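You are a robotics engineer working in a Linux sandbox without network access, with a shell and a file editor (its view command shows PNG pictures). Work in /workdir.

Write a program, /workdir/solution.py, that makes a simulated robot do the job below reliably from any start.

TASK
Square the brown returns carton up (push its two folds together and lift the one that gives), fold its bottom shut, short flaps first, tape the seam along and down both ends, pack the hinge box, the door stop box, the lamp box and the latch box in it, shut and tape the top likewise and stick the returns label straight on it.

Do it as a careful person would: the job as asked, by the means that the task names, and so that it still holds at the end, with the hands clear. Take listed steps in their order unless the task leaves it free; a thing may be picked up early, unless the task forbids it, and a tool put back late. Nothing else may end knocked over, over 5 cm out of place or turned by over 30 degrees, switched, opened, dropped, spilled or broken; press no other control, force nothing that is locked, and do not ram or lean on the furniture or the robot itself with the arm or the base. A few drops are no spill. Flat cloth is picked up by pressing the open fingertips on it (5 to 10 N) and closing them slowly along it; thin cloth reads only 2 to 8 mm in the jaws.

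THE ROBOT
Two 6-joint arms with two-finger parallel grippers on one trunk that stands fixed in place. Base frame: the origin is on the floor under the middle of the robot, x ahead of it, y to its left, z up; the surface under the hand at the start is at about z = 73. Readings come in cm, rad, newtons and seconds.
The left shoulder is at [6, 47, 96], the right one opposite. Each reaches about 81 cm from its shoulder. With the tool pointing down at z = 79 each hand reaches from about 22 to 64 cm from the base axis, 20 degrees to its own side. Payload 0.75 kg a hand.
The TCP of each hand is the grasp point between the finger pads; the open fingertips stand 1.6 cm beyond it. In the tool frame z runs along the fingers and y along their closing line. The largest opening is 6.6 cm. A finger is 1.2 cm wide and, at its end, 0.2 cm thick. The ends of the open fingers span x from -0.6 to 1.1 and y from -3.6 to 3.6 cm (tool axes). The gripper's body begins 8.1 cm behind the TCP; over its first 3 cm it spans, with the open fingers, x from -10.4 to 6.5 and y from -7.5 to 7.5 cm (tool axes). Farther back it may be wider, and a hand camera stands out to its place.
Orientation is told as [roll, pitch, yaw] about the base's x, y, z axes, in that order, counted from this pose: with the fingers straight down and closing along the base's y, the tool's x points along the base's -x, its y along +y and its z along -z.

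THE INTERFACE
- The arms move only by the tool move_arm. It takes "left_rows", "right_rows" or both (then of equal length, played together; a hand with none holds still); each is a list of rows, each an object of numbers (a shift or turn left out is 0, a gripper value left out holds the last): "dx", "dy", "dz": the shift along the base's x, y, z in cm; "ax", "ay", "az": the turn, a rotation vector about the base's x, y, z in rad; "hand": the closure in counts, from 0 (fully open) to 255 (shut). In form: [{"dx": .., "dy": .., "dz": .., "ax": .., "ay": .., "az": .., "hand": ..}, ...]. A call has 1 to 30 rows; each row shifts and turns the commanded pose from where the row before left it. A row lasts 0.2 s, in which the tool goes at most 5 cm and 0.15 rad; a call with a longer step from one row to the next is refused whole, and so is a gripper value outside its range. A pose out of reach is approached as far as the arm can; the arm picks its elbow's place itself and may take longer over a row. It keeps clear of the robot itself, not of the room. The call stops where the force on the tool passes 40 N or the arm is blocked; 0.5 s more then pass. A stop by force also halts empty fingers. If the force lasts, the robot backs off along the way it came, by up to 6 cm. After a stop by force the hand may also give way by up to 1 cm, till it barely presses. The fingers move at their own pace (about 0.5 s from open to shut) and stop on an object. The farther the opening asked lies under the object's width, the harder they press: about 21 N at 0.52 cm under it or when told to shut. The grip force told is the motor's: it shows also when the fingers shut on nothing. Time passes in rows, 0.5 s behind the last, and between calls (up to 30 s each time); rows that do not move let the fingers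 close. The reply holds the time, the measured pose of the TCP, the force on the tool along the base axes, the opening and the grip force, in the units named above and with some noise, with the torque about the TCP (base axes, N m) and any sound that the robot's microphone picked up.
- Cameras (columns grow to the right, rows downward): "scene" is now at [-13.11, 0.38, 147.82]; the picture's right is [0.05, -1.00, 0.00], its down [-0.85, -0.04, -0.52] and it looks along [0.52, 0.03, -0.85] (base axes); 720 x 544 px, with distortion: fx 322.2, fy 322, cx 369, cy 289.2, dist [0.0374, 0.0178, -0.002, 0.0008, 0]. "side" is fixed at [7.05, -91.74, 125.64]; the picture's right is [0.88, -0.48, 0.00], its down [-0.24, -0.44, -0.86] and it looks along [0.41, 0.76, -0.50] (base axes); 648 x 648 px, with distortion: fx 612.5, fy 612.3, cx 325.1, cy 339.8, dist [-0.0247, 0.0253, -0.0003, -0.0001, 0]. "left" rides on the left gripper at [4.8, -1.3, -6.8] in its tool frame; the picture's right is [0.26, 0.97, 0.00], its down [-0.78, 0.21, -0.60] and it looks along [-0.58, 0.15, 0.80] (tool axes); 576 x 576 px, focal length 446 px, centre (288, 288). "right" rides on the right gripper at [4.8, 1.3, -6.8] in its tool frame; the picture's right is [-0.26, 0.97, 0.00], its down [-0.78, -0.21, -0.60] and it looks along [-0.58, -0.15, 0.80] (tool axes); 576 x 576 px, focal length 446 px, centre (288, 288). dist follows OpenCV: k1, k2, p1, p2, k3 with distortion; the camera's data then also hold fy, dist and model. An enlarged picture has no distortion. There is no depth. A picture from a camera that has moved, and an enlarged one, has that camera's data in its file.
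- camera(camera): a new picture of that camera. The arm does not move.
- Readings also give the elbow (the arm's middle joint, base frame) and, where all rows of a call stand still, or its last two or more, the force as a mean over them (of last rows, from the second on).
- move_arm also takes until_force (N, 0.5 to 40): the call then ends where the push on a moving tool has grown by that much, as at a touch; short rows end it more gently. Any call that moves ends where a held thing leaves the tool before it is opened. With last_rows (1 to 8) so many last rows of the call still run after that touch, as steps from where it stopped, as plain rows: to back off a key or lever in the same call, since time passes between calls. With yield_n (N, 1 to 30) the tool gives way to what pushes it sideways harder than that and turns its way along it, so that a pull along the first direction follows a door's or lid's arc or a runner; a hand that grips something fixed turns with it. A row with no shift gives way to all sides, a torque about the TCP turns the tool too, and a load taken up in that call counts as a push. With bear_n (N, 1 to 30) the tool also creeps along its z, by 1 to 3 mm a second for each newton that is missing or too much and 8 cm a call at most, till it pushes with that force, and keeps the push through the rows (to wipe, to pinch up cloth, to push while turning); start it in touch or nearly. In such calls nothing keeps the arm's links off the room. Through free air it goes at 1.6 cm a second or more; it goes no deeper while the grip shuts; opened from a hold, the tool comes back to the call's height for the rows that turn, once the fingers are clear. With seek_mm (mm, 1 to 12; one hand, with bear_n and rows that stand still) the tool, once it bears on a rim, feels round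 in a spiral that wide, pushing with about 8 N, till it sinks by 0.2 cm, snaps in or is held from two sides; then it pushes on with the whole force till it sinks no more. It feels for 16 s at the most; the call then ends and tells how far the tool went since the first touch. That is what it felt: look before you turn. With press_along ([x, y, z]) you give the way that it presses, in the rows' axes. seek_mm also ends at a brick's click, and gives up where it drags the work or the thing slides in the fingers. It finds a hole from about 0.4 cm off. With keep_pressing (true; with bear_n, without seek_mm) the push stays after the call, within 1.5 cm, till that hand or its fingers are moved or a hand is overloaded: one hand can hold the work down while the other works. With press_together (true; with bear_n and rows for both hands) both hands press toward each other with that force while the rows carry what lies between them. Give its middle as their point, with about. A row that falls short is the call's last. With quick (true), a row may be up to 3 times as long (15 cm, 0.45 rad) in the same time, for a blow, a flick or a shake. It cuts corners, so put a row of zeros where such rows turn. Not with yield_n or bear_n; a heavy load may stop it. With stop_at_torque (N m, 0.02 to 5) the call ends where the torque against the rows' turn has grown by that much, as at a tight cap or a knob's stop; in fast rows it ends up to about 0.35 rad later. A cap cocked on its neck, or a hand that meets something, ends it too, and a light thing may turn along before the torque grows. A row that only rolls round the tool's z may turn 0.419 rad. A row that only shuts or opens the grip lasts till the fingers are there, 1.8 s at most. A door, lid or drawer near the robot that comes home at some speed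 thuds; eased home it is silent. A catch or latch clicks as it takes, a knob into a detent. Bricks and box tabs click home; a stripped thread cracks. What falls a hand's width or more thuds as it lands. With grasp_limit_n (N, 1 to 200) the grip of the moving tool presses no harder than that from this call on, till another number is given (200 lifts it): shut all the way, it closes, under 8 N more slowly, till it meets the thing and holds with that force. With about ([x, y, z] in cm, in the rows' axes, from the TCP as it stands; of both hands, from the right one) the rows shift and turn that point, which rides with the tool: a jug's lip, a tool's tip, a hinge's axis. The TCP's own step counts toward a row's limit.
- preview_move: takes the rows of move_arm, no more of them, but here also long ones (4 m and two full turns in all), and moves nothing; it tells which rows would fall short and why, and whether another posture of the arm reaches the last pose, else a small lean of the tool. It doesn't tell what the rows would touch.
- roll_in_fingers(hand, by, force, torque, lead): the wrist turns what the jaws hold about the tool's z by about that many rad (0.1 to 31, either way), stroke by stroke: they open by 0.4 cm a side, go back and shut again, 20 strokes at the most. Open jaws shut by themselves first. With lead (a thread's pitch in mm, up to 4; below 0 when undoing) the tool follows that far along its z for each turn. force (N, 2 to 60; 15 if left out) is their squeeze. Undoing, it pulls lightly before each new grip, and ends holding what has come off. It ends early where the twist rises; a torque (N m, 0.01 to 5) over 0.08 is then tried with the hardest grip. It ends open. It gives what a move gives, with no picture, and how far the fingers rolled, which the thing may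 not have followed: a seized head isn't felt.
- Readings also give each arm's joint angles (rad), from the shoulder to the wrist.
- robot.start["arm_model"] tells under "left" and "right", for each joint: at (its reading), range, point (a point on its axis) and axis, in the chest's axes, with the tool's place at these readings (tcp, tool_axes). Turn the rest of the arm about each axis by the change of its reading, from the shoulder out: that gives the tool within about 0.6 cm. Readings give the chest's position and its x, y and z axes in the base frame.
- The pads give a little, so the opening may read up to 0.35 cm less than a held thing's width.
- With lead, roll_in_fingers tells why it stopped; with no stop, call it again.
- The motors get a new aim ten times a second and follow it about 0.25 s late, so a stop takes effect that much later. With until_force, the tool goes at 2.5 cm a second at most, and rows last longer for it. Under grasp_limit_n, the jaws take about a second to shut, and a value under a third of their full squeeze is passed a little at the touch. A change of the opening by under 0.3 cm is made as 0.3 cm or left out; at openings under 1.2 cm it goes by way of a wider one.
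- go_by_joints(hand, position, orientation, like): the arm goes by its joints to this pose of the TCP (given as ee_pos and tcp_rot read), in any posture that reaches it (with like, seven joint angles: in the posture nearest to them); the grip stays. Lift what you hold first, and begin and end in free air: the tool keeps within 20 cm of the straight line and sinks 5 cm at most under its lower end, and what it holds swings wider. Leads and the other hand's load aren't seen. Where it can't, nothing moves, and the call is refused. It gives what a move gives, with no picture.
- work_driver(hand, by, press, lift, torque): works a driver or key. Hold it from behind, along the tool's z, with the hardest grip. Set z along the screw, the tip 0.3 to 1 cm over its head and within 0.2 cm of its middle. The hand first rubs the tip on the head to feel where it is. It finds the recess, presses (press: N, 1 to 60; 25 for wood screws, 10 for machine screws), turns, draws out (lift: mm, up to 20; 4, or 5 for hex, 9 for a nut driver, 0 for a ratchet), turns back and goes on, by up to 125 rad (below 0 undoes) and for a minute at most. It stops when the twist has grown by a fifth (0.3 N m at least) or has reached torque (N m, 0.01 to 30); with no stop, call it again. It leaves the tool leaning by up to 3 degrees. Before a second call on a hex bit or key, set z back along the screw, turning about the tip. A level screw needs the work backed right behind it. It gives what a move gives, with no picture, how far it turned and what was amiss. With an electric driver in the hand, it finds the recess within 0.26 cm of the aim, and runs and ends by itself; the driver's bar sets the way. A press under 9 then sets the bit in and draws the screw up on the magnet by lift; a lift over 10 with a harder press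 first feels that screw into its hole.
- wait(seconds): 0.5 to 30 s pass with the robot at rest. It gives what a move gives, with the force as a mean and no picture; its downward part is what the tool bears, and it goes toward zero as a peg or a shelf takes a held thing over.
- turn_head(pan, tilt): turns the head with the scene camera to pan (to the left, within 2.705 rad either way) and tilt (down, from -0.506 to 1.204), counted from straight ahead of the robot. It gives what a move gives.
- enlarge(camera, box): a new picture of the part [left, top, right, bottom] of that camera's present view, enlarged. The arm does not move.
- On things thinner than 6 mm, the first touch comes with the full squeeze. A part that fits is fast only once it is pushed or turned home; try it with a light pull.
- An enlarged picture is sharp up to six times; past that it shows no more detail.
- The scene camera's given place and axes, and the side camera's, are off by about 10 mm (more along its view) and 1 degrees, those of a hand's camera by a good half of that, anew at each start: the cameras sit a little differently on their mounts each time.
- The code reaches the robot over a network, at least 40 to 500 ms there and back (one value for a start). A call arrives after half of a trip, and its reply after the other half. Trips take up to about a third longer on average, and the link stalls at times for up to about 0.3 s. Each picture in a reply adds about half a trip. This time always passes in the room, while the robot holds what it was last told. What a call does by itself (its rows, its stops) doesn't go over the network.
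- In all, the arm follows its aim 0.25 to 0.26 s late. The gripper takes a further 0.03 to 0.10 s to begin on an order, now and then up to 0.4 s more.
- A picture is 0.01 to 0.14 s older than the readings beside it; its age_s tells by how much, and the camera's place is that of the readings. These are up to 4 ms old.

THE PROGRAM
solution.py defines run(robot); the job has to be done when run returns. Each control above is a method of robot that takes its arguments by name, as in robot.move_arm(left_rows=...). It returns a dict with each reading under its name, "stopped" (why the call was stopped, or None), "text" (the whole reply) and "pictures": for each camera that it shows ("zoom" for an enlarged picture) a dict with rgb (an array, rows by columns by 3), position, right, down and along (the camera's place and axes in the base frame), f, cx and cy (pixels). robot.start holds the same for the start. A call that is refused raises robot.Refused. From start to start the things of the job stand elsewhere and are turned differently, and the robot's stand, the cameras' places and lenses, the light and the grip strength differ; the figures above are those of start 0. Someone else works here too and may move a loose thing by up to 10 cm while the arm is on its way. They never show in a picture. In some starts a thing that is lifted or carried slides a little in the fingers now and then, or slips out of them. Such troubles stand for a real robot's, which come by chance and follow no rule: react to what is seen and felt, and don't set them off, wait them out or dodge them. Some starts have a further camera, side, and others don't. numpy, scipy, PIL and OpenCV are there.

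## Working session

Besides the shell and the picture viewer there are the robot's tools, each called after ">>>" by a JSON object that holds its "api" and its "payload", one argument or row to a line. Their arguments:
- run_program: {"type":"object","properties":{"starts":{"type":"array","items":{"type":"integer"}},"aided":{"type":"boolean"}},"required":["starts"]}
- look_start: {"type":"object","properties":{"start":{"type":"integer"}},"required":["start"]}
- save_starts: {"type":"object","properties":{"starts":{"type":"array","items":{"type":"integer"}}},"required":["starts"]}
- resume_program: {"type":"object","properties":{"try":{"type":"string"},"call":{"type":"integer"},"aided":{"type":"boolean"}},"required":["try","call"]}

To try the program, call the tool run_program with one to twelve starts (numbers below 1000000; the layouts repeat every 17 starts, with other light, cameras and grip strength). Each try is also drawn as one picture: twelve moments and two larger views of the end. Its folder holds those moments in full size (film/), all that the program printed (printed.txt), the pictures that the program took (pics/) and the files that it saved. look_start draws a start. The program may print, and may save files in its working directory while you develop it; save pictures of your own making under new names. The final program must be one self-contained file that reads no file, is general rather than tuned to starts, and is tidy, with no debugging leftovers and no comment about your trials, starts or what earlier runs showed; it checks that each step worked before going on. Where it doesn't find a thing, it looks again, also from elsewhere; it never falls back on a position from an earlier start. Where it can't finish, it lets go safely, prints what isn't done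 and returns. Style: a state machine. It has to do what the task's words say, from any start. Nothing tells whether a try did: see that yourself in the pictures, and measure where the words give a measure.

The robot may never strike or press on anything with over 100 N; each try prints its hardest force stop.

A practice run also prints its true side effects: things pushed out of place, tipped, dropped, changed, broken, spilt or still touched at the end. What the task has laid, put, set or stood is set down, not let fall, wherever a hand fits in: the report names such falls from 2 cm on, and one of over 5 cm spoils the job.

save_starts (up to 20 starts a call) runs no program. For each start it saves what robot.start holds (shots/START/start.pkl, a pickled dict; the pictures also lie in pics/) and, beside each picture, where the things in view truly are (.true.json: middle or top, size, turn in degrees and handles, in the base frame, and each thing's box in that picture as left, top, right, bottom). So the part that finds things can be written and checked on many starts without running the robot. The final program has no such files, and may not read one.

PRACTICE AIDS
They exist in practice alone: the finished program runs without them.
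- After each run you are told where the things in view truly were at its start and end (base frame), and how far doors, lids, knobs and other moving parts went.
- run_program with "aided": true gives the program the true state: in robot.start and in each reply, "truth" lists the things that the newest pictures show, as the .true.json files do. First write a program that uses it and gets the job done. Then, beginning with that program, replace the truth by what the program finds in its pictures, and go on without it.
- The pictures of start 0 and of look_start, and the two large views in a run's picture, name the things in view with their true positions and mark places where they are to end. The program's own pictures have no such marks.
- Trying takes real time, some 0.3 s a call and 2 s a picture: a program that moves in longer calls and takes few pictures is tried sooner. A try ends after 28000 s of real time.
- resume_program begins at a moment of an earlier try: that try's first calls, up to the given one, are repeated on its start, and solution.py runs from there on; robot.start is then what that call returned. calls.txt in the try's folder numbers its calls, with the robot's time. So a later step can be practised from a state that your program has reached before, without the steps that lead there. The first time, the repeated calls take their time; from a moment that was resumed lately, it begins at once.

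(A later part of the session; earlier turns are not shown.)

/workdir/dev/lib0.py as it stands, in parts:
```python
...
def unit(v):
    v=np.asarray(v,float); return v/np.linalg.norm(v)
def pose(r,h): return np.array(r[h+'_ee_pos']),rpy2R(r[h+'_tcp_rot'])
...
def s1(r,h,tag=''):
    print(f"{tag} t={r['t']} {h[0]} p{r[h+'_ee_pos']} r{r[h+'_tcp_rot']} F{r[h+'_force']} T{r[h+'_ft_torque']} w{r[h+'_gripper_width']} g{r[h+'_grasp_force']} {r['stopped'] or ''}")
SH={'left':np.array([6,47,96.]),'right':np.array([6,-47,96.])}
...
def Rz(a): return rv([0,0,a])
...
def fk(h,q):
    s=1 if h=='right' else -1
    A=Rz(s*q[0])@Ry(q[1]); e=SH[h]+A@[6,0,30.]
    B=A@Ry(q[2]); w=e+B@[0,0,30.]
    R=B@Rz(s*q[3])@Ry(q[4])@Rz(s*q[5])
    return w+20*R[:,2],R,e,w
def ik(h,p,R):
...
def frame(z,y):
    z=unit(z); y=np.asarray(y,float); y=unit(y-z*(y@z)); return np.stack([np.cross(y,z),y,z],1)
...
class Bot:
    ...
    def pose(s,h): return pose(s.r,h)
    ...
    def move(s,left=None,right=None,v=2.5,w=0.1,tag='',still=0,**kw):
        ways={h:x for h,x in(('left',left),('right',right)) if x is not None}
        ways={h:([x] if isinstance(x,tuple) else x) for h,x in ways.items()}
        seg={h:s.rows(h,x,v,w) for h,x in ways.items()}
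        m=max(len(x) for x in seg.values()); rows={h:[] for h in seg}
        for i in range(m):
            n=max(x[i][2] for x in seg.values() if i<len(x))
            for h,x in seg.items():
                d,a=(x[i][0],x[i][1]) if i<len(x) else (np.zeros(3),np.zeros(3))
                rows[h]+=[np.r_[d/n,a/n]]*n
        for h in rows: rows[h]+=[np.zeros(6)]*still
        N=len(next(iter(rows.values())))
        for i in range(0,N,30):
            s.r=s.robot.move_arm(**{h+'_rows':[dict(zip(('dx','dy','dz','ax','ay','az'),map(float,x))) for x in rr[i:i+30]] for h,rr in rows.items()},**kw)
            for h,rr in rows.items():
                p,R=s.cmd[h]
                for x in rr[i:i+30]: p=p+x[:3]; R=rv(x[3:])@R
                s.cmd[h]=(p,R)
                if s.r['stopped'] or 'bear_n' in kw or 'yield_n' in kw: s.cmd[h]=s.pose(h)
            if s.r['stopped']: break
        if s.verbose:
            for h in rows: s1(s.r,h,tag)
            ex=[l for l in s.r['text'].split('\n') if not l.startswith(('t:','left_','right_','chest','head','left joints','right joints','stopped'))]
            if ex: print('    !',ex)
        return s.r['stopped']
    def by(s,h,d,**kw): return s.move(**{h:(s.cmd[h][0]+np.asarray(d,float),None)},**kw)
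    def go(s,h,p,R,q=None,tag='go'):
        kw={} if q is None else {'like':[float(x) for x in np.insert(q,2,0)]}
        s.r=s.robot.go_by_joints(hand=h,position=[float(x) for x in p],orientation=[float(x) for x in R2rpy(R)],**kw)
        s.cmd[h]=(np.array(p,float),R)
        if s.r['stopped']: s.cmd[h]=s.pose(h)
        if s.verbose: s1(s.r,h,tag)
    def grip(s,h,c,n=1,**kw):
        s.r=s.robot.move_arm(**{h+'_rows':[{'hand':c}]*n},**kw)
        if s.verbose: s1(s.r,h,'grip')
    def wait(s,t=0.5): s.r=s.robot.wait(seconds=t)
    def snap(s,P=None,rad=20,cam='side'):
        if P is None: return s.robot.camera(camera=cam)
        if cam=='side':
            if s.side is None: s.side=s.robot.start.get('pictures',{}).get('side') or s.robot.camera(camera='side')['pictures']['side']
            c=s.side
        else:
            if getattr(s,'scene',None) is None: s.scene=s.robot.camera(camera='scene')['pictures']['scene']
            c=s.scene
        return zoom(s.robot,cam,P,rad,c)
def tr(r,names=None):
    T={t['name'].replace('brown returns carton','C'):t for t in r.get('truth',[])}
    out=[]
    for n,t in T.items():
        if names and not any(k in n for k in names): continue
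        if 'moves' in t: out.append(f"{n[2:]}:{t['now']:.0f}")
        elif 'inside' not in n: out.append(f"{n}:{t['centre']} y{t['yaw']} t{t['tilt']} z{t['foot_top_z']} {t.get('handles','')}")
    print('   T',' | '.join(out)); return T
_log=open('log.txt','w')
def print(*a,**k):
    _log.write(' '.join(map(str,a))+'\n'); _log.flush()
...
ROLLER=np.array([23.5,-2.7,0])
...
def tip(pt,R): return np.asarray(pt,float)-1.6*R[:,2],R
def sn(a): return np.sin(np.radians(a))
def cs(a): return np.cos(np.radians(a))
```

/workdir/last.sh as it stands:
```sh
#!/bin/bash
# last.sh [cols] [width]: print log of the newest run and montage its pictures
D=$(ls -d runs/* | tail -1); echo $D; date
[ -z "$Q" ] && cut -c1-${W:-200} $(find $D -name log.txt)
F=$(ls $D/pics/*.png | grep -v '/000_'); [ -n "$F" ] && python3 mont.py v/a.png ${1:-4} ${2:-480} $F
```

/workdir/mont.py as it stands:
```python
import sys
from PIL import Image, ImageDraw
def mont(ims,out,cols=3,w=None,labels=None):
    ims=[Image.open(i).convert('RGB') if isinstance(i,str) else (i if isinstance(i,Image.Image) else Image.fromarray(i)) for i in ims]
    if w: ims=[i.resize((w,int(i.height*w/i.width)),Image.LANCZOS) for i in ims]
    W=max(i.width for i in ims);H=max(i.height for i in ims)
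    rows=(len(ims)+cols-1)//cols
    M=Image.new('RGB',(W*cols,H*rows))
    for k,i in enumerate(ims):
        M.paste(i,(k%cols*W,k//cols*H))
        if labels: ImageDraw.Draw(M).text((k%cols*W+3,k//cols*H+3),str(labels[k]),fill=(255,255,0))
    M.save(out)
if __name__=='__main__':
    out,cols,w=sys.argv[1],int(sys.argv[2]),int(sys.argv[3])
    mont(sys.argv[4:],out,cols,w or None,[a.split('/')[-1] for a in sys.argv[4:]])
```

View /workdir/v/a.png

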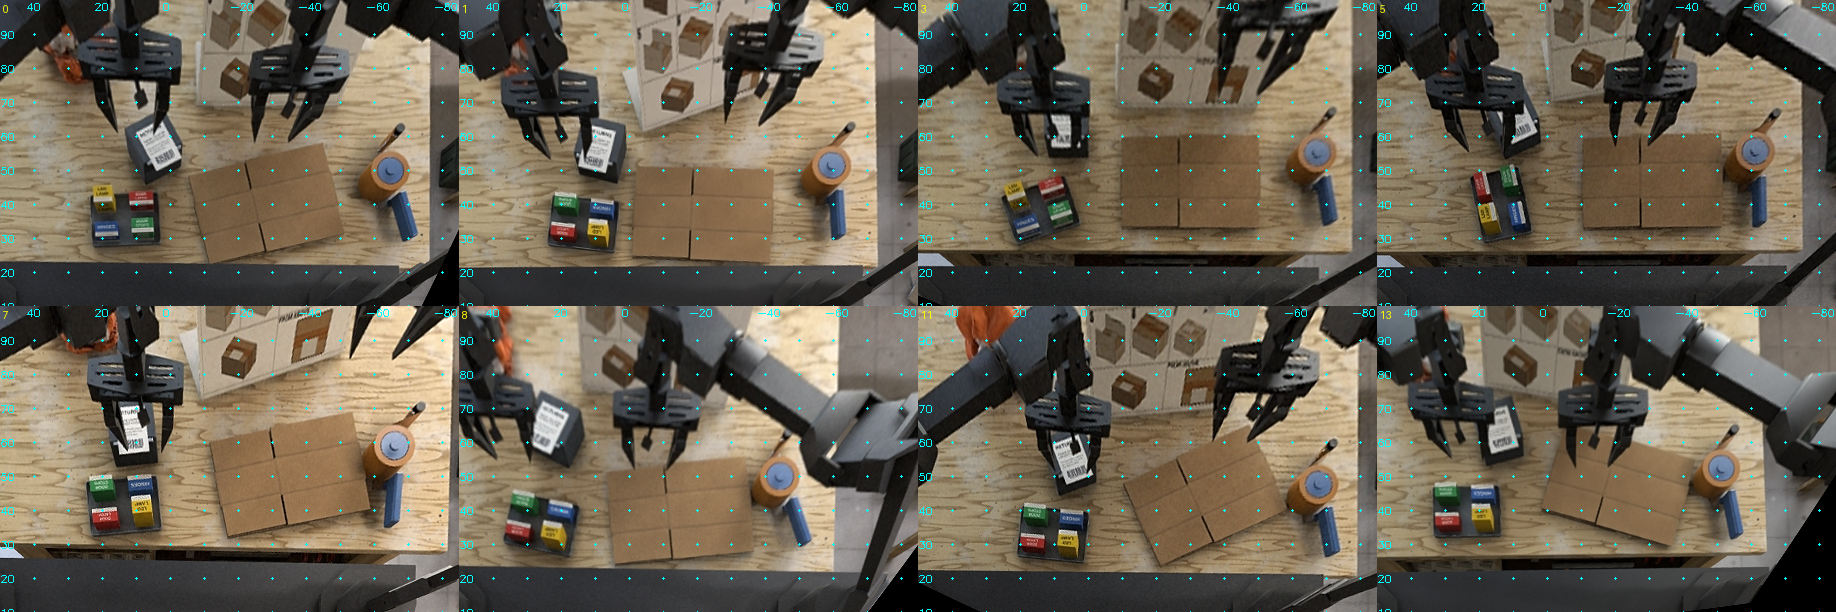

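```bash
cd /workdir
cat > dev/geo.py <<'E'
import numpy as np, cv2, itertools
from scipy.spatial import ConvexHull
import builtins
_src=open('/workdir/dev/lib0.py').read().replace("_log=open('log.txt','w')","").replace("def print(*a,**k):","def _p(*a,**k):")
exec(_src)
def boxpts(lo,hi): return np.array(list(itertools.product(*zip(lo,hi))),float)
def grip_parts(h,wd=0):
    P={}
    for s in(1,-1):
        a=wd/2
        P['f%d'%s]=np.array([[x,s*y,z] for z,xs,ys in((1.6,(-0.5,0.7),(a,a+0.2)),(-5.3,(-2.7,2.7),(a+0.45,a+2.4)),(-8.1,(-2,2),(a+0.6,a+2.4))) for x in xs for y in ys])
    P['rail']=boxpts([-3.6,-7.5,-10.7],[3,7.5,-8.1])
    sg=1 if h=='right' else -1
    P['cam']=np.array([[5.2+dx,sg*1.4+y,-7.9+dz] for dx,dz in((1.3,0),(0,1.3),(-1.3,0),(0,-1.3)) for y in(-1.1,1.1)])
    P['d405']=np.array([[x,y,z] for x,z in((-10.4,-9.5),(-11.6,-12),(-7,-14.5),(-4,-14),(-4,-11.5)) for y in(-2.2,2.2)])
    P['wrist']=boxpts([-3.3,-3.3,-21.5],[3.3,3.3,-10.7])
    return P
def link(a,b,r):
    d=unit(b-a); s=unit(np.cross(d,[0,0,1.])) if abs(d[2])<.99 else X; t=np.cross(d,s)
    return np.array([p+i*r*s+j*r*t for p in(a,b) for i in(-1,1) for j in(-1,1)])
def arm_parts(h,p,R,wd=0):
    P={h[0]+'.'+k:p+v@R.T for k,v in grip_parts(h,wd).items()}
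    q=ik(h,p,R)
    if q:
        _,_,e,w=fk(h,q[0]); P[h[0]+'.fore']=link(e,w,2.6); P[h[0]+'.upper']=link(SH[h],e,2.6)
    return P
def gun_parts(c,G):
    a=np.linspace(0,2*np.pi,14,endpoint=False); cyl=lambda u,v,r,w0,w1:np.array([[u+r*np.cos(t),v+r*np.sin(t),w] for t in a for w in(w0,w1)])
    P={'handle':boxpts([-6,-1,-1.6],[6,1,1.6]),'roll':cyl(13.3,3.25,5.3,-2.6,2.6),'roller':cyl(23.5,-2.7,1.2,-2.6,2.6),
       'blade':boxpts([22.1,-1.4,-2.5],[22.5,-0.2,2.5]),'plate':np.array([[u,v,w] for u,v in((4,-1.3),(4,3.7),(14,5),(23.5,-2),(23.5,-3.4),(19,-2.3)) for w in(-2.9,-2.7)])}
    return {'g.'+k:np.asarray(c)+(v-ROLLER)@G.T for k,v in P.items()}
def obb(c,size,yaw): return np.asarray(c)+boxpts(-np.array(size)/2,np.array(size)/2)@Rz(np.radians(yaw)).T
def dist(A,B):
    "distance between two convex hulls (Gilbert iterations), 0 when they overlap"
    v=A.mean(0)-B.mean(0)
    for _ in range(80):
        w=A[np.argmin(A@v)]-B[np.argmax(B@v)]; d=v-w; dd=d@d
        if v@v<1e-4 : return 0.
        if v@d<=2e-3*(v@v) or dd<1e-9: break
        v=v-min(1,(v@d)/dd)*d
    n=unit(v); return max(0.,(A@n).min()-(B@n).max())
def clear(PA,PB,skip=(),top=3,lim=6):
    out=[]
    for a,A in PA.items():
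        for b,B in PB.items():
            if any(i in a and j in b for i,j in skip): continue
            gap=np.maximum(A.min(0)-B.max(0),B.min(0)-A.max(0)).max()
            if gap<lim: out.append((round(dist(A,B),1),a,b))
    return sorted(out)[:top]
WORLD={'table':boxpts([22,-75,68],[100,55,73]),'plat':boxpts([-20,-62,70],[17,62,83.3])}
def draw(parts,az,el,centre=(38,-20,90),s=6,size=(520,460)):
    f=-np.array([cs(el)*cs(az),cs(el)*sn(az),sn(el)]); r=unit(np.cross(f,Z)); d=np.cross(f,r)
    im=np.full((size[1],size[0],3),255,np.uint8); zb=np.full(im.shape[:2],1e9); yy,xx=np.mgrid[:size[1],:size[0]]
    col={'l':(90,160,90),'r':(100,120,200),'g':(230,140,40),'c':(190,150,100),'t':(235,225,200),'p':(120,120,120)}
    for k,V in parts.items():
        H=ConvexHull(V,qhull_options='QJ'); Q=(V-centre)@np.stack([r,d,f],1); Q[:,:2]=Q[:,:2]*s+np.array(size)/2
        for t,eq in zip(H.simplices,H.equations):
            if eq[:3]@f>=-1e-3: continue
            m=np.zeros(zb.shape,np.uint8); cv2.fillConvexPoly(m,np.round(Q[t,:2]).astype(np.int32),1)
            try: co=np.linalg.solve(np.c_[Q[t,:2],np.ones(3)],Q[t,2])
            except Exception: continue
            z=np.clip(co[0]*xx+co[1]*yy+co[2],Q[t,2].min(),Q[t,2].max()); m=(m>0)&(z<zb); zb[m]=z[m]
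            im[m]=np.array(col.get(k[0],(200,80,160)))*(0.65+0.35*eq[:3]@unit([-.4,-.3,.85]))
    return im
def carton_parts(C,e,H=10.1,long=(0,0),short=(0,0),under=False):
    "upright carton; C = middle of its floor; flap angles 0 = straight up, 90 = shut"
    n=np.cross(Z,e); F=np.stack([e,n,Z],1); top=H+(8.5 if under else 0); P={}
    for s in(1,-1):
        P['c.lw%d'%s]=boxpts([-12,s*8.5-.17,0],[12,s*8.5+.17,top]); P['c.sw%d'%s]=boxpts([s*12-.17,-8.5,0],[s*12+.17,8.5,top-.3])
        a=long[s<0]; P['c.lf%d'%s]=np.array([[x,s*(8.5-l*sn(a)+t*cs(a)),top+l*cs(a)+t*sn(a)] for x in(-11.8,11.8) for l in(0,8.5) for t in(-.17,.17)])
        a=short[s<0]; P['c.sf%d'%s]=np.array([[s*(12-l*sn(a)+t*cs(a)),y,top-.35+l*cs(a)+t*sn(a)] for y in(-8.1,8.1) for l in(0,8.5) for t in(-.17,.17)])
    return {k:np.asarray(C)+v@F.T for k,v in P.items()}
E
cat > dev/e1.py <<'E'
def run(robot):
    b=Bot(robot)
    e=Rz(np.radians(-76))@X; n=np.cross(Z,e); C=np.array([37.9,-21.5,73.])
    L=C-12*e; A=C+12*e
    RL=frame(sn(22)*e-cs(22)*Z,-n); RR=frame(-sn(15)*e-cs(15)*Z,n)
    print(ik('left',*tip(L,RL)),ik('right',*tip(A+17*e,RR)),RL[:,0],RR[:,0])
    b.go('left',*tip(L-2*e+12*Z,RL)); b.go('right',*tip(A+19*e+12*Z,RR))
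    b.move(left=tip(L-2*e+2.5*Z,RL),right=tip(A+19*e+2.5*Z,RR))
    b.by('left',-4*Z,v=0.3,until_force=6); b.by('right',-4*Z,v=0.3,until_force=6)
    b.by('left',0.35*Z+1.2*e,v=0.4)
    b.by('right',0.35*Z,v=0.4)
    tr(b.snap(C+8*e,30),['wall'])
    for i in range(4):
        b.by('right',-0.7*e,v=0.25); tr(b.r,['C'])
    b.snap(A+17*e,8)
    p0=b.cmd['right'][0]
    for a0,a1 in((0,10),(10,30),(30,50)):
        way=[(p0-16.6*(1-cs(a))*e-0.3*e+16.6*sn(a)*Z,None) for a in np.linspace(a0,a1,6)[1:]]
        b.move(right=way,v=0.6); tr(b.r,['C'])
    tr(b.snap(C+8*e,30),['wall'])
    b.by('right',8*e,v=1); tr(b.r,['C']);b.wait(2); tr(b.r,['C'])
    tr(b.snap(C+8*e,30),['wall'])
E
python3 - <<'E'
import re
s=open('/workdir/dev/lib0.py').read()
s=s.replace("""out.append(f"{n[2:]}:{t['now']:.0f}")""","""out.append(''.join(w[0].upper() if i==0 else w[0] for i,w in enumerate(n[2:].split()[:2]))+f":{t['now']:.0f}")""").replace("print('   T',' | '.join(out))","print('   T',' '.join(sorted(out)))").replace("""{r['stopped'] or ''}")""","""{(r['stopped'] or '')[11:75]}")""")
open('/workdir/dev/lib0.py','w').write(s)
E
cat dev/lib0.py dev/e1.py > solution.py
```

```text
(no output)
```

>>> {"api": "run_program", "payload": {
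  "starts": [0],
  "aided": true
}}

```text
start 0: the program ran to its end; ended at 29 s after 20 calls; force stops 0; side effects: none; picture: runs/009_start0/film.png
truly, at the start (base frame, cm): brown returns carton middle [37.9, -21.5, 73.2], turned -76.0 degrees; hinge box middle [30.6, 16.3, 74.9], turned -87.0 degrees; brown returns carton inside top [33.5, -22.6, 81.8], turned -76.0 degrees; door stop box middle [31.1, 6.1, 75.4], turned -87.0 degrees; lamp box middle [38.4, 16.7, 76.3], turned -87.0 degrees; latch box middle [39.1, 6.6, 75.1], turned -87.0 degrees; returns label middle [50.4, 1.5, 80.5], turned -61.0 degrees; brown returns carton left wall middle [37.0, -18.1, 73.9], turned to 2.0 degrees (shut 90.0, open 0.0); brown returns carton left bottom flap middle [28.3, -20.2, 73.9], turned to 0.0 degrees (shut 90.0, open 0.0); brown returns carton front bottom flap middle [28.8, -23.7, 73.2], turned to 0.0 degrees (shut 90.0, open 0.0); brown returns carton left top flap middle [45.8, -16.0, 73.9], turned to 0.0 degrees (shut 90.0, open 0.0); brown returns carton front top flap middle [47.0, -19.3, 73.2], turned to 0.0 degrees (shut 90.0, open 0.0); spares tray middle [34.9, 11.3, 73.6], turned -87.0 degrees; label feeder middle [52.7, 2.8, 76.7], turned -61.0 degrees; brown returns carton back wall middle [41.9, -38.1, 74.2], turned to 178.0 degrees (shut 90.0, open 0.0); brown returns carton back bottom flap middle [32.7, -40.3, 74.2], turned to 0.0 degrees (shut 90.0, open 0.0)
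truly, at the end (base frame, cm): brown returns carton middle [37.0, -19.8, 73.2], turned -75.0 degrees; hinge box middle [30.6, 16.3, 74.9], turned -87.0 degrees; brown returns carton inside top [32.7, -20.9, 81.8], turned -75.0 degrees; door stop box middle [31.1, 6.1, 75.4], turned -87.0 degrees; lamp box middle [38.4, 16.7, 76.3], turned -87.0 degrees; latch box middle [39.1, 6.6, 75.1], turned -87.0 degrees; returns label middle [50.4, 1.5, 80.5], turned -61.0 degrees; brown returns carton left wall middle [36.1, -16.4, 73.9], turned to 2.0 degrees (shut 90.0, open 0.0); brown returns carton left top flap middle [44.7, -14.0, 73.9], turned to 0.0 degrees (shut 90.0, open 0.0); brown returns carton left bottom flap middle [27.4, -18.7, 73.9], turned to 0.0 degrees (shut 90.0, open 0.0); brown returns carton front top flap middle [46.0, -17.3, 73.2], turned to 0.0 degrees (shut 90.0, open 0.0); brown returns carton front bottom flap middle [27.9, -22.2, 73.2], turned to 0.0 degrees (shut 90.0, open 0.0); blue tape gun middle [43.3, -64.5, 75.9], turned 17.0 degrees; brown returns carton right wall middle [42.3, -39.6, 73.5], turned to 2.0 degrees (shut 90.0, open 0.0); spares tray middle [34.9, 11.3, 73.6], turned -87.0 degrees; brown returns carton back wall middle [41.4, -36.2, 74.2], turned to 178.0 degrees (shut 90.0, open 0.0)
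truly, parts that move: brown returns carton left wall turns from 90 (shut) to 0 (open) degrees: 2 at the start, 2 to 2 on the way, 2 at the end; brown returns carton left bottom flap turns from 90 (shut) to 0 (open) degrees: 0 at the start, 0 to 0 on the way, 0 at the end; brown returns carton front bottom flap turns from 90 (shut) to 0 (open) degrees: 0 at the start, 0 to 0 on the way, 0 at the end; brown returns carton left top flap turns from 90 (shut) to 0 (open) degrees: 0 at the start, 0 to 0 on the way, 0 at the end; brown returns carton front top flap turns from 90 (shut) to 0 (open) degrees: 0 at the start, 0 to 0 on the way, 0 at the end; brown returns carton back wall turns from 90 (shut) to 0 (open) degrees: 178 at the start, 178 to 178 on the way, 178 at the end; brown returns carton back bottom flap turns from 90 (shut) to 0 (open) degrees: 0 at the start, 0 to 0 on the way, 0 at the end; brown returns carton right wall turns from 90 (shut) to 0 (open) degrees: 2 at the start, 2 to 2 on the way, 2 at the end
```

```bash
cd /workdir; ./last.sh 4 480
```

```text
runs/009_start0
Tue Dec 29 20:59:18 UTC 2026
[array([1.07, 1.04, 0.98, 0.14, 0.76, 2.8 ]), array([ 1.07,  1.04,  0.98, -3.  , -0.76, -0.34])] [array([-0.2 ,  0.61,  1.85,  0.32,  0.82,  0.89]), array([-0.2 ,  0.61,  1.85, -2.82, -0.82, -2.25])] 
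go t=2.1 l p[34.54, -6.93, 85.61] r[-0.003, 0.368, 1.81] F[1.1, -1.8, 1.1] T[0.12, -0.05, -0.1] w6.6 g0.0 
go t=4.0 r p[45.37, -51.99, 86.27] r[-0.009, 0.263, -1.321] F[1.4, -0.1, 2.7] T[-0.01, 0.04, 0.15] w6.6 g0.1 
 t=5.4 l p[34.42, -6.77, 76.37] r[0.002, 0.366, 1.824] F[1.6, -1.8, 1.9] T[0.08, 0.02, -0.01] w6.6 g0.1 
 t=5.4 r p[45.39, -51.96, 76.84] r[-0.01, 0.264, -1.328] F[1.6, 0.0, 1.1] T[-0.05, 0.08, -0.04] w6.6 g0.0 
 t=6.7 l p[34.32, -6.45, 75.27] r[0.004, 0.351, 1.824] F[0.1, -1.3, -2.4] T[-0.07, 0.01, -0.03] w6.6 g0.0 row 3 (left hand): the force on the tool changed by as much as w
 t=9.5 r p[45.43, -51.99, 74.67] r[-0.005, 0.262, -1.328] F[-1.6, -0.4, 1.5] T[-0.01, -0.16, -0.03] w6.6 g0.0 row 11 (right hand): the force on the tool changed by as much as
 t=10.8 l p[34.75, -7.44, 75.93] r[0.008, 0.354, 1.822] F[-5.1, 9.8, 2.0] T[-0.08, -0.05, -0.05] w6.6 g0.1 
 t=11.7 r p[45.2, -51.94, 74.71] r[-0.014, 0.267, -1.327] F[2.4, -0.4, -2.2] T[0.04, -0.11, 0.02] w6.6 g0.1 
   T Bw:178 Lw:2 Rw:2
 t=13.0 r p[45.22, -51.87, 74.7] r[-0.011, 0.264, -1.333] F[5.9, -3.6, -2.0] T[-0.02, 0.0, 0.12] w6.6 g0.0 
   T Bt:0 Bw:178 C:[37.9, -21.5, 73.2] y-76.0 t0 z[73.0, 73.3]  Lb:0 Lt:0 Lw:2 Rb:-0 Rt:-0 Rw:2
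 t=14.2 r p[45.09, -51.19, 74.7] r[-0.012, 0.264, -1.335] F[5.0, -3.4, -2.9] T[0.01, -0.05, 0.08] w6.6 g0.2 
   T Bt:0 Bw:178 C:[37.9, -21.5, 73.2] y-76.0 t0 z[73.0, 73.3]  Lb:0 Lt:0 Lw:2 Rb:-0 Rt:-0 Rw:2
 t=15.4 r p[44.85, -50.45, 74.7] r[-0.012, 0.262, -1.333] F[5.8, -2.5, -2.8] T[0.0, 0.02, 0.09] w6.6 g0.2 
   T Bt:0 Bw:178 C:[37.6, -21.0, 73.2] y-76.0 t0 z[73.0, 73.3]  Lb:0 Lt:0 Lw:2 Rb:-0 Rt:-0 Rw:2
 t=16.6 r p[44.76, -49.59, 74.73] r[-0.012, 0.262, -1.332] F[6.0, -2.7, -2.5] T[-0.02, 0.01, 0.11] w6.6 g0.1 
   T Bw:178 C:[37.2, -20.2, 73.2] y-76.0 t0 z[73.0, 73.4]  Ft:0 Lb:0 Lt:0 Lw:2 Rb:-0 Rt:-0 Rw:2
 t=18.5 r p[44.59, -48.95, 77.45] r[-0.014, 0.265, -1.33] F[6.3, -2.2, -4.5] T[0.04, -0.08, 0.04] w6.6 g0.0 
   T Bw:178 C:[37.0, -19.8, 73.2] y-75.0 t0 z[73.0, 73.3]  Ft:0 Lb:0 Lt:0 Lw:2 Rb:-0 Rt:-0 Rw:2
 t=21.1 r p[44.14, -47.03, 83.02] r[-0.012, 0.264, -1.329] F[6.8, -1.4, -2.9] T[-0.01, -0.07, 0.08] w6.6 g0.1 
   T Bw:178 C:[37.0, -19.8, 73.2] y-75.0 t0 z[73.0, 73.3]  Fb:0 Ft:0 Lb:0 Lt:0 Lw:2 Rb:-0 Rt:-0 Rw:2
 t=23.6 r p[43.32, -43.4, 87.33] r[-0.021, 0.263, -1.332] F[4.9, -1.4, -3.6] T[0.04, -0.09, 0.02] w6.6 g0.0 
   T Bw:178 C:[37.0, -19.8, 73.2] y-75.0 t0 z[73.0, 73.3]  Fb:0 Ft:0 Lb:0 Lt:0 Lw:2 Rb:-0 Rt:-0 Rw:2
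   T Bw:178 Lw:2 Rw:2
 t=26.0 r p[44.9, -50.6, 87.85] r[-0.012, 0.264, -1.332] F[-7.7, 1.5, -0.4] T[0.0, -0.06, -0.17] w6.6 g0.0 
   T Bw:178 C:[37.0, -19.8, 73.2] y-75.0 t0 z[73.0, 73.3]  Fb:0 Ft:0 Lb:0 Lt:0 Lw:2 Rw:2
   T Bw:178 C:[37.0, -19.8, 73.2] y-75.0 t0 z[73.0, 73.3]  Fb:0 Ft:0 Lb:0 Lt:0 Lw:2 Rw:2
   T Bw:178 Lw:2 Rw:2
```

View /workdir/v/a.png

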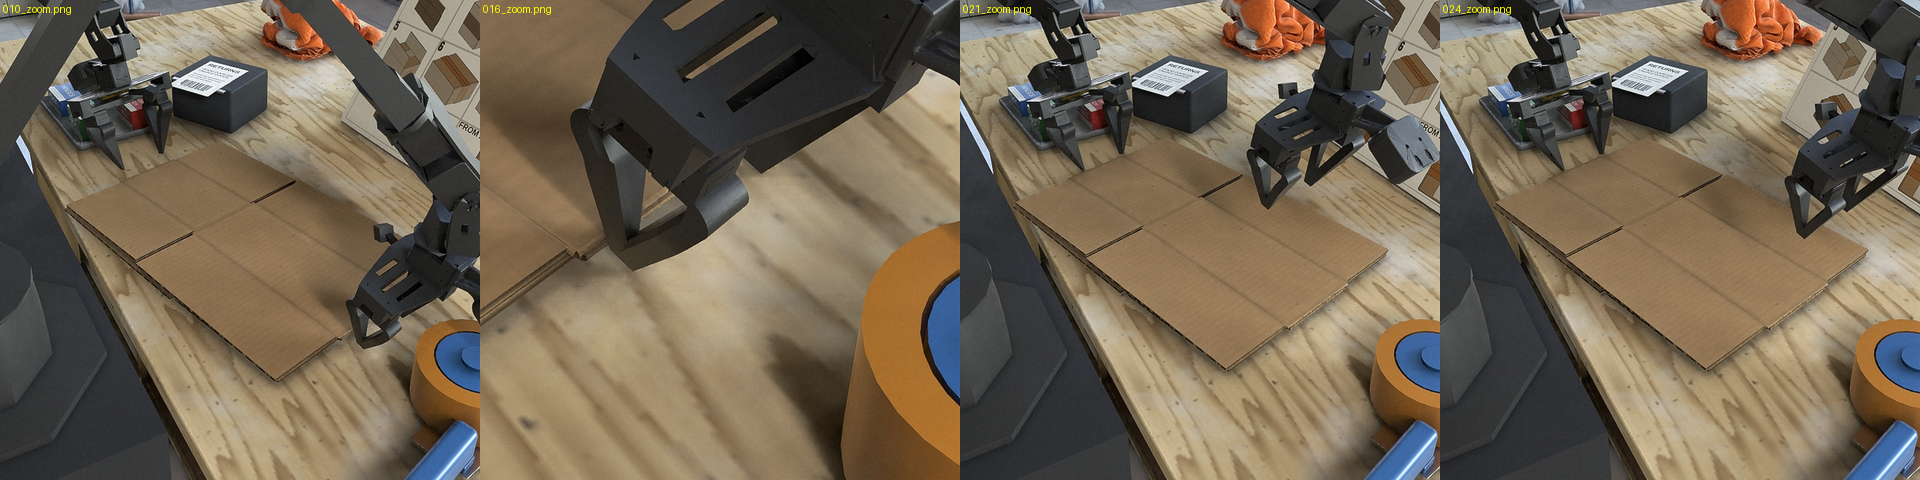

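```bash
cd /workdir; python3 - <<'E'
s=open('/workdir/dev/lib0.py').read()
s=s.replace("""            if s.r['stopped']: break
""","""            s.note()
            if s.r['stopped']: break
""").replace("""        if s.r['stopped']: s.cmd[h]=s.pose(h)
        if s.verbose: s1(s.r,h,tag)
""","""        if s.r['stopped']: s.cmd[h]=s.pose(h)
        s.note()
        if s.verbose: s1(s.r,h,tag)
    def note(s):
        with open('hist.pkl','ab') as f: pickle.dump((dict(s.cmd),{k:v for k,v in s.r.items() if k not in('pictures','text')}),f)
    def reach(s,left=None,right=None,tol=0.2,n=3,**kw):
        goal={h:x for h,x in(('left',left),('right',right)) if x is not None}
        vb=s.verbose; s.verbose=False; s.move(**goal,**kw)
        for i in range(n):
            fix={h:(s.cmd[h][0]+p-s.pose(h)[0],None) for h,(p,R) in goal.items() if np.linalg.norm(p-s.pose(h)[0])>tol}
            if not fix: break
            s.move(**fix)
        s.verbose=vb
        for h in goal:
            if vb: s1(s.r,h,kw.get('tag','')+f' reach{i} {s.pose(h)[0]-goal[h][0]}')
""")
open('/workdir/dev/lib0.py','w').write(s)
E
cat > dev/e1.py <<'E'
def run(robot):
    b=Bot(robot)
    e=Rz(np.radians(-76))@X; n=np.cross(Z,e); C=np.array([37.9,-21.5,73.])
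    L=C-12*e; A=C+12*e
    RL=frame(sn(22)*e-cs(22)*Z,-n); RR=frame(-sn(15)*e-cs(15)*Z,n)
    b.go('left',*tip(L-2*e+12*Z,RL)); b.go('right',*tip(A+19*e+12*Z,RR))
    b.reach(left=tip(L-1.2*e+2*Z,RL),right=tip(A+19*e+2*Z,RR))
    b.move(left=(b.cmd['left'][0]-2.8*Z,None),right=(b.cmd['right'][0]-1.8*Z,None),v=0.5)
    tr(b.snap(C+8*e,30),['wall'])
    for i in range(6):
        b.by('right',-0.7*e,v=0.25); tr(b.r,['C']); s1(b.r,'left')
    b.snap(A+17*e,8)
    p0=b.cmd['right'][0]
    for a0,a1 in((0,10),(10,30),(30,50)):
        way=[(p0-16.6*(1-cs(a))*e-0.2*e+16.6*sn(a)*Z,None) for a in np.linspace(a0,a1,6)[1:]]
        b.move(right=way,v=0.6); tr(b.r,['C'])
    tr(b.snap(C+8*e,30),['wall'])
    b.by('right',8*e,v=1); tr(b.r,['C']);b.wait(2); tr(b.r,['C'])
    tr(b.snap(C+8*e,30),['wall'])
E
cat dev/lib0.py dev/e1.py > solution.py
```

```text
(no output)
```

>>> {"api": "run_program", "payload": {
  "starts": [0],
  "aided": true
}}

```text
start 0: the program ran to its end; ended at 30 s after 22 calls; force stops 0; side effects: none; picture: runs/010_start0/film.png
truly, at the start (base frame, cm): brown returns carton middle [37.9, -21.5, 73.2], turned -76.0 degrees; hinge box middle [30.6, 16.3, 74.9], turned -87.0 degrees; brown returns carton inside top [33.5, -22.6, 81.8], turned -76.0 degrees; door stop box middle [31.1, 6.1, 75.4], turned -87.0 degrees; lamp box middle [38.4, 16.7, 76.3], turned -87.0 degrees; latch box middle [39.1, 6.6, 75.1], turned -87.0 degrees; returns label middle [50.4, 1.5, 80.5], turned -61.0 degrees; brown returns carton left wall middle [37.0, -18.1, 73.9], turned to 2.0 degrees (shut 90.0, open 0.0); brown returns carton left bottom flap middle [28.3, -20.2, 73.9], turned to 0.0 degrees (shut 90.0, open 0.0); brown returns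 carton front bottom flap middle [28.8, -23.7, 73.2], turned to 0.0 degrees (shut 90.0, open 0.0); brown returns carton left top flap middle [45.8, -16.0, 73.9], turned to 0.0 degrees (shut 90.0, open 0.0); brown returns carton front top flap middle [47.0, -19.3, 73.2], turned to 0.0 degrees (shut 90.0, open 0.0); spares tray middle [34.9, 11.3, 73.6], turned -87.0 degrees; label feeder middle [52.7, 2.8, 76.7], turned -61.0 degrees; brown returns carton back wall middle [41.9, -38.1, 74.2], turned to 178.0 degrees (shut 90.0, open 0.0); brown returns carton back bottom flap middle [32.7, -40.3, 74.2], turned to 0.0 degrees (shut 90.0, open 0.0)
truly, at the end (base frame, cm): brown returns carton middle [37.6, -21.5, 73.2], turned -76.0 degrees; hinge box middle [30.6, 16.3, 74.9], turned -87.0 degrees; brown returns carton inside top [33.3, -22.6, 81.8], turned -76.0 degrees; door stop box middle [31.1, 6.1, 75.4], turned -87.0 degrees; lamp box middle [38.4, 16.7, 76.3], turned -87.0 degrees; latch box middle [39.1, 6.6, 75.1], turned -87.0 degrees; returns label middle [50.4, 1.5, 80.5], turned -61.0 degrees; brown returns carton left wall middle [36.7, -18.0, 74.9], turned to 8.8 degrees (shut 90.0, open 0.0); brown returns carton left top flap middle [45.4, -15.7, 74.9], turned to -0.0 degrees (shut 90.0, open 0.0); brown returns carton left bottom flap middle [28.0, -20.2, 74.9], turned to -0.0 degrees (shut 90.0, open 0.0); brown returns carton right wall middle [42.8, -41.3, 74.5], turned to 8.8 degrees (shut 90.0, open 0.0); brown returns carton front top flap middle [46.7, -19.1, 73.2], turned to 0.1 degrees (shut 90.0, open 0.0); brown returns carton front bottom flap middle [28.6, -23.8, 73.2], turned to 0.0 degrees (shut 90.0, open 0.0); brown returns carton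 back wall middle [41.8, -37.8, 76.2], turned to 171.2 degrees (shut 90.0, open 0.0); brown returns carton right top flap middle [51.5, -39.0, 74.5], turned to -0.1 degrees (shut 90.0, open 0.0); brown returns carton right bottom flap middle [34.0, -43.5, 74.5], turned to -0.0 degrees (shut 90.0, open 0.0)
truly, parts that move: brown returns carton left wall turns from 90 (shut) to 0 (open) degrees: 2 at the start, 2 to 53.8 on the way, 8.8 at the end; brown returns carton left bottom flap turns from 90 (shut) to 0 (open) degrees: 0 at the start, 0 to 0 on the way, -0 at the end; brown returns carton front bottom flap turns from 90 (shut) to 0 (open) degrees: 0 at the start, 0 to 0 on the way, 0 at the end; brown returns carton left top flap turns from 90 (shut) to 0 (open) degrees: 0 at the start, 0 to 0 on the way, -0 at the end; brown returns carton front top flap turns from 90 (shut) to 0 (open) degrees: 0 at the start, 0 to 0.2 on the way, 0.1 at the end; brown returns carton back wall turns from 90 (shut) to 0 (open) degrees: 178 at the start, 126.2 to 178 on the way, 171.2 at the end; brown returns carton back bottom flap turns from 90 (shut) to 0 (open) degrees: 0 at the start, 0 to 0 on the way, 0 at the end; brown returns carton right wall turns from 90 (shut) to 0 (open) degrees: 2 at the start, 2 to 53.8 on the way, 8.8 at the end
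```

```bash
cd /workdir; ./last.sh 4 480
```

```text
runs/010_start0
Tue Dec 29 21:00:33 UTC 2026
go t=2.1 l p[34.54, -6.93, 85.61] r[-0.003, 0.368, 1.81] F[1.1, -1.8, 1.1] T[0.12, -0.05, -0.1] w6.6 g0.0 
go t=4.0 r p[45.37, -51.99, 86.27] r[-0.009, 0.263, -1.321] F[1.4, -0.1, 2.7] T[-0.01, 0.04, 0.15] w6.6 g0.1 
 reach2 [-0.07 -0.08 -0.09] t=8.0 l p[34.49, -8.19, 76.39] r[0.007, 0.353, 1.817] F[-5.3, 9.9, 2.2] T[-0.05, 0.02, 0.0] w6.6 g0.1 
 reach2 [ 0.   -0.03  0.14] t=8.0 r p[45.5, -52.01, 76.69] r[-0.03, 0.277, -1.333] F[-4.6, 0.2, -0.5] T[0.03, -0.13, 0.06] w6.6 g0.1 
 t=9.8 l p[34.62, -8.32, 74.78] r[0.004, 0.356, 1.813] F[-8.9, 19.2, 14.7] T[0.11, 0.49, -0.43] w6.6 g0.0 
 t=9.8 r p[45.78, -51.99, 75.46] r[-0.023, 0.271, -1.339] F[-4.2, 0.3, 1.7] T[-0.01, 0.09, 0.02] w6.6 g0.1 
   T Bw:178 Lw:2 Rw:2
 t=11.1 r p[46.1, -51.4, 75.43] r[-0.012, 0.265, -1.328] F[2.6, -1.3, 1.1] T[-0.01, 0.04, 0.17] w6.6 g0.0 
   T Bt:0 Bw:178 C:[37.9, -21.5, 73.2] y-76.0 t0 z[73.0, 73.3]  Lb:0 Lt:0 Lw:2 Rb:-0 Rt:-0 Rw:2
 t=11.1 l p[34.63, -8.34, 74.78] r[0.004, 0.356, 1.813] F[-8.7, 18.5, 15.6] T[0.11, 0.48, -0.4] w6.6 g0.1 
 t=12.3 r p[45.71, -50.84, 75.12] r[-0.019, 0.269, -1.332] F[3.8, -2.0, -2.1] T[-0.01, 0.01, 0.16] w6.6 g0.2 
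   T Bt:0 Bw:178 C:[37.8, -21.5, 73.2] y-76.0 t0 z[73.0, 73.3]  Lb:0 Lt:0 Lw:2 Rb:-0 Rt:-0 Rw:2
 t=12.3 l p[34.64, -8.36, 74.78] r[0.005, 0.356, 1.813] F[-8.6, 17.2, 14.4] T[0.1, 0.45, -0.4] w6.6 g0.0 
 t=13.5 r p[45.5, -50.66, 74.91] r[-0.023, 0.267, -1.342] F[6.6, -4.3, -3.8] T[0.03, 0.05, 0.12] w6.6 g0.0 
   T Bt:0 Bw:178 C:[37.6, -21.4, 73.2] y-76.0 t0 z[73.0, 73.4]  Lb:0 Lt:0 Lw:2 Rb:-0 Rt:-0 Rw:2
 t=13.5 l p[34.64, -8.37, 74.77] r[0.005, 0.356, 1.815] F[-9.7, 18.3, 14.6] T[-0.03, 0.47, -0.31] w6.6 g0.1 
 t=14.8 r p[45.32, -50.66, 74.87] r[-0.021, 0.264, -1.347] F[6.7, -7.7, -4.4] T[-0.02, 0.06, 0.18] w6.6 g0.0 
   T Bt:0 Bw:178 C:[37.5, -21.4, 73.2] y-76.0 t0 z[73.0, 73.4]  Lb:0 Lt:0 Lw:2 Rb:-0 Rt:-0 Rw:2
 t=14.8 l p[34.64, -8.37, 74.77] r[0.005, 0.356, 1.815] F[-6.6, 16.3, 15.2] T[-0.03, 0.46, -0.31] w6.6 g0.1 
 t=16.0 r p[45.28, -50.67, 75.01] r[-0.012, 0.253, -1.355] F[8.6, -10.1, -3.2] T[-0.03, 0.02, 0.29] w6.6 g0.1 
   T Bt:0 Bw:178 C:[37.5, -21.4, 73.2] y-76.0 t0 z[73.0, 73.3]  Lb:0 Lt:0 Lw:2 Rb:-0 Rt:-0 Rw:2
 t=16.0 l p[34.65, -8.36, 74.77] r[0.005, 0.356, 1.815] F[-7.4, 17.6, 15.5] T[-0.07, 0.43, -0.39] w6.6 g0.1 
 t=17.3 r p[45.26, -50.65, 75.19] r[-0.005, 0.246, -1.356] F[8.3, -13.3, -2.8] T[-0.01, 0.07, 0.41] w6.6 g0.0 
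   T Bt:0 Bw:178 C:[37.5, -21.4, 73.2] y-76.0 t0 z[73.0, 73.3]  Lb:0 Lt:0 Lw:2 Rb:-0 Rt:-0 Rw:2
 t=17.3 l p[34.65, -8.36, 74.77] r[0.005, 0.356, 1.815] F[-7.6, 17.2, 16.2] T[-0.11, 0.48, -0.32] w6.6 g0.0 
 t=19.2 r p[45.16, -50.33, 78.12] r[-0.003, 0.243, -1.359] F[7.7, -13.2, -2.9] T[-0.1, -0.24, 0.24] w6.6 g0.0 
   T Bt:0 Bw:168 C:[37.4, -21.4, 73.2] y-76.0 t0 z[73.0, 73.3]  Lb:0 Lt:0 Lw:12 Rb:-0 Rt:-0 Rw:12
 t=21.8 r p[44.83, -48.27, 83.51] r[-0.009, 0.244, -1.365] F[4.6, -11.5, 1.0] T[-0.09, -0.03, 0.22] w6.6 g0.1 
   T Bt:0 Bw:148 C:[37.5, -21.4, 73.2] y-76.0 t0 z[73.0, 73.4]  Ft:0 Lb:0 Lt:0 Lw:32 Rb:-0 Rt:-0 Rw:32
 t=24.4 r p[44.09, -44.02, 88.31] r[-0.01, 0.246, -1.36] F[1.5, -8.7, 4.8] T[-0.09, -0.2, 0.1] w6.56 g0.0 
   T Bt:0 Bw:126 C:[37.6, -21.5, 73.2] y-76.0 t0 z[73.0, 73.4]  Ft:0 Lb:0 Lt:0 Lw:54 Rb:-0 Rt:-0 Rw:54
   T Bw:126 Lw:54 Rw:54
 t=26.8 r p[45.37, -49.33, 87.95] r[-0.024, 0.272, -1.337] F[-7.3, 1.4, -0.1] T[0.03, -0.03, -0.12] w6.6 g0.0 
   T Bw:171 C:[37.6, -21.5, 73.2] y-76.0 t0 z[73.0, 73.3]  Fb:0 Ft:0 Lb:-0 Lt:-0 Lw:9 Rb:-0 Rt:-0 Rw:9
   T Bw:171 C:[37.6, -21.5, 73.2] y-76.0 t0 z[73.0, 73.3]  Fb:0 Ft:0 Lb:-0 Lt:-0 Lw:9 Rb:-0 Rt:-0 Rw:9
   T Bw:171 Lw:9 Rw:9
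```

View /workdir/v/a.png

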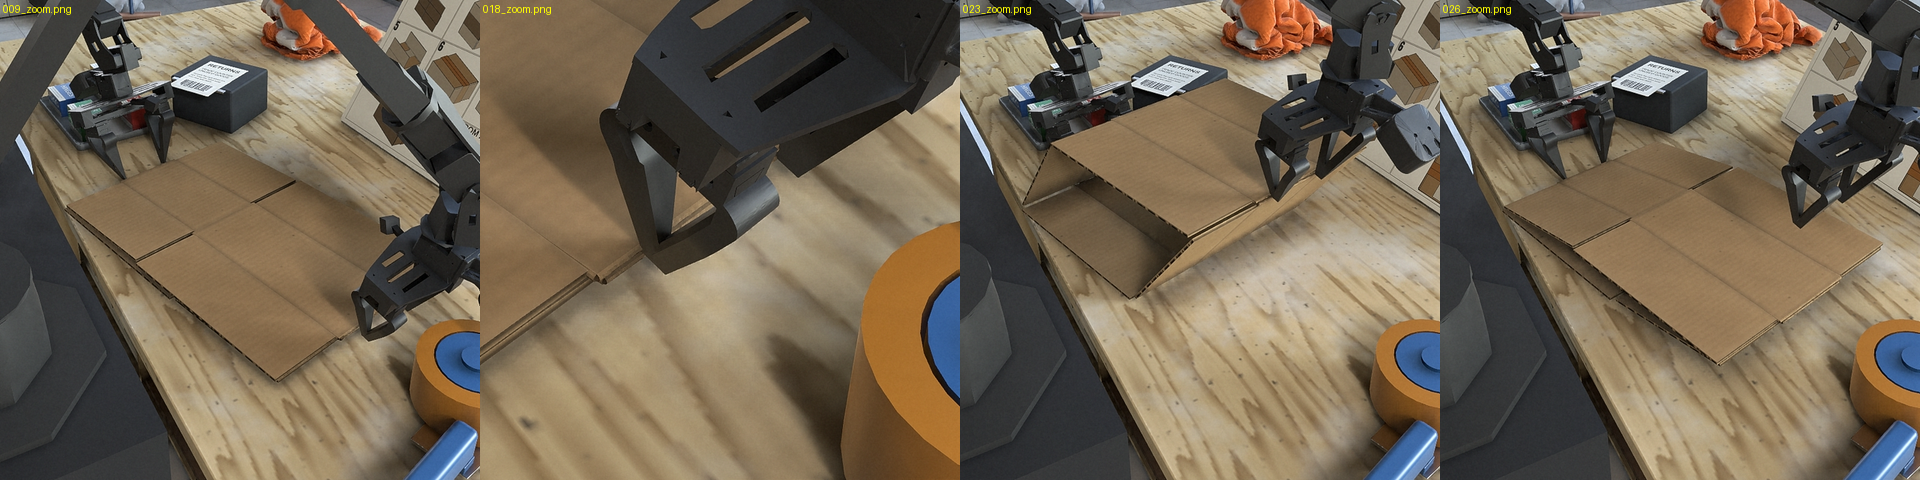

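```bash
cd /workdir; grep -n "24.4" runs/010_start0/calls.txt; cat > dev/e1.py <<'E'
def run(robot):
    b=Bot(robot)
    e=Rz(np.radians(-76))@X; n=np.cross(Z,e); C=np.array([37.6,-21.5,73.])
    L=C-12*e; A=C+12*e
    p0=b.cmd['right'][0]
    arc=lambda a:(p0+16.8*(cs(a)-cs(54))*e+16.8*(sn(a)-sn(54))*Z,None)
    b.move(right=[arc(a) for a in(60,65,70)],v=0.6); tr(b.r,['C'])
    b.by('left',-3*e+8*Z,v=1); tr(b.r,['C'])
    b.by('left',-12*e+8*Z,v=2)
    tr(b.snap(C+8*Z,30),['C'])
    for a in(80,90,100,110):
        b.move(right=[arc(a-5),arc(a)],v=0.6); tr(b.r,['C'])
    tr(b.snap(C+8*Z,30),['C'])
    for a in(100,90,80,70,60,50):
        b.move(right=[arc(a+5),arc(a)],v=0.6); tr(b.r,['C'])
    tr(b.snap(C+8*Z,30),['C'])
E
cat dev/lib0.py dev/e1.py > solution.py
```

```text
18:18 24.4 s move_arm
```

>>> {"api": "resume_program", "payload": {
  "try": "010_start0",
  "call": 18,
  "aided": true
}}

```text
start 0: the program ran to its end; ended at 50 s after 17 calls; force stops 0; side effects: none; picture: runs/011_start0/film.png
truly, at the start (base frame, cm): brown returns carton middle [37.9, -21.5, 73.2], turned -76.0 degrees; hinge box middle [30.6, 16.3, 74.9], turned -87.0 degrees; brown returns carton inside top [33.5, -22.6, 81.8], turned -76.0 degrees; door stop box middle [31.1, 6.1, 75.4], turned -87.0 degrees; lamp box middle [38.4, 16.7, 76.3], turned -87.0 degrees; latch box middle [39.1, 6.6, 75.1], turned -87.0 degrees; returns label middle [50.4, 1.5, 80.5], turned -61.0 degrees; brown returns carton left wall middle [37.0, -18.1, 73.9], turned to 2.0 degrees (shut 90.0, open 0.0); brown returns carton left bottom flap middle [28.3, -20.2, 73.9], turned to 0.0 degrees (shut 90.0, open 0.0); brown returns carton front bottom flap middle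 [28.8, -23.7, 73.2], turned to 0.0 degrees (shut 90.0, open 0.0); brown returns carton left top flap middle [45.8, -16.0, 73.9], turned to 0.0 degrees (shut 90.0, open 0.0); brown returns carton front top flap middle [47.0, -19.3, 73.2], turned to 0.0 degrees (shut 90.0, open 0.0); spares tray middle [34.9, 11.3, 73.6], turned -87.0 degrees; label feeder middle [52.7, 2.8, 76.7], turned -61.0 degrees; brown returns carton back wall middle [41.9, -38.1, 74.2], turned to 178.0 degrees (shut 90.0, open 0.0); brown returns carton back bottom flap middle [32.7, -40.3, 74.2], turned to 0.0 degrees (shut 90.0, open 0.0)
truly, at the end (base frame, cm): brown returns carton middle [36.1, -16.0, 73.2], turned -75.0 degrees; hinge box middle [30.6, 16.3, 74.9], turned -87.0 degrees; brown returns carton inside top [31.8, -17.2, 81.9], turned -75.0 degrees; door stop box middle [31.1, 6.1, 75.4], turned -87.0 degrees; lamp box middle [38.4, 16.7, 76.3], turned -87.0 degrees; latch box middle [39.1, 6.6, 75.1], turned -87.0 degrees; returns label middle [50.4, 1.5, 80.5], turned -61.0 degrees; brown returns carton right wall middle [41.4, -35.6, 75.4], turned to 15.3 degrees (shut 90.0, open 0.0); brown returns carton back wall middle [40.4, -31.8, 78.0], turned to 164.7 degrees (shut 90.0, open 0.0); brown returns carton right top flap middle [50.1, -33.2, 75.4], turned to -0.0 degrees (shut 90.0, open 0.0); brown returns carton right bottom flap middle [32.7, -37.9, 75.4], turned to -0.0 degrees (shut 90.0, open 0.0); spares tray middle [34.9, 11.3, 73.6], turned -87.0 degrees; brown returns carton back top flap middle [49.5, -29.4, 78.0], turned to 0.0 degrees (shut 90.0, open 0.0); brown returns carton back bottom flap middle [31.4, -34.3, 78.0], turned to 0.0 degrees (shut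 90.0, open 0.0); brown returns carton left wall middle [35.1, -12.3, 75.8], turned to 15.3 degrees (shut 90.0, open 0.0); blue tape gun middle [43.3, -64.5, 75.9], turned 17.0 degrees
truly, parts that move: brown returns carton left wall turns from 90 (shut) to 0 (open) degrees: 2 at the start, 2 to 71.6 on the way, 15.3 at the end; brown returns carton left bottom flap turns from 90 (shut) to 0 (open) degrees: 0 at the start, 0 to 0 on the way, 0 at the end; brown returns carton front bottom flap turns from 90 (shut) to 0 (open) degrees: 0 at the start, 0 to 0 on the way, -0 at the end; brown returns carton left top flap turns from 90 (shut) to 0 (open) degrees: 0 at the start, 0 to 0 on the way, 0 at the end; brown returns carton front top flap turns from 90 (shut) to 0 (open) degrees: 0 at the start, 0 to 0.3 on the way, 0.3 at the end; brown returns carton back wall turns from 90 (shut) to 0 (open) degrees: 178 at the start, 108.4 to 178 on the way, 164.7 at the end; brown returns carton back bottom flap turns from 90 (shut) to 0 (open) degrees: 0 at the start, 0 to 0 on the way, 0 at the end; brown returns carton right wall turns from 90 (shut) to 0 (open) degrees: 2 at the start, 2 to 71.6 on the way, 15.3 at the end
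```

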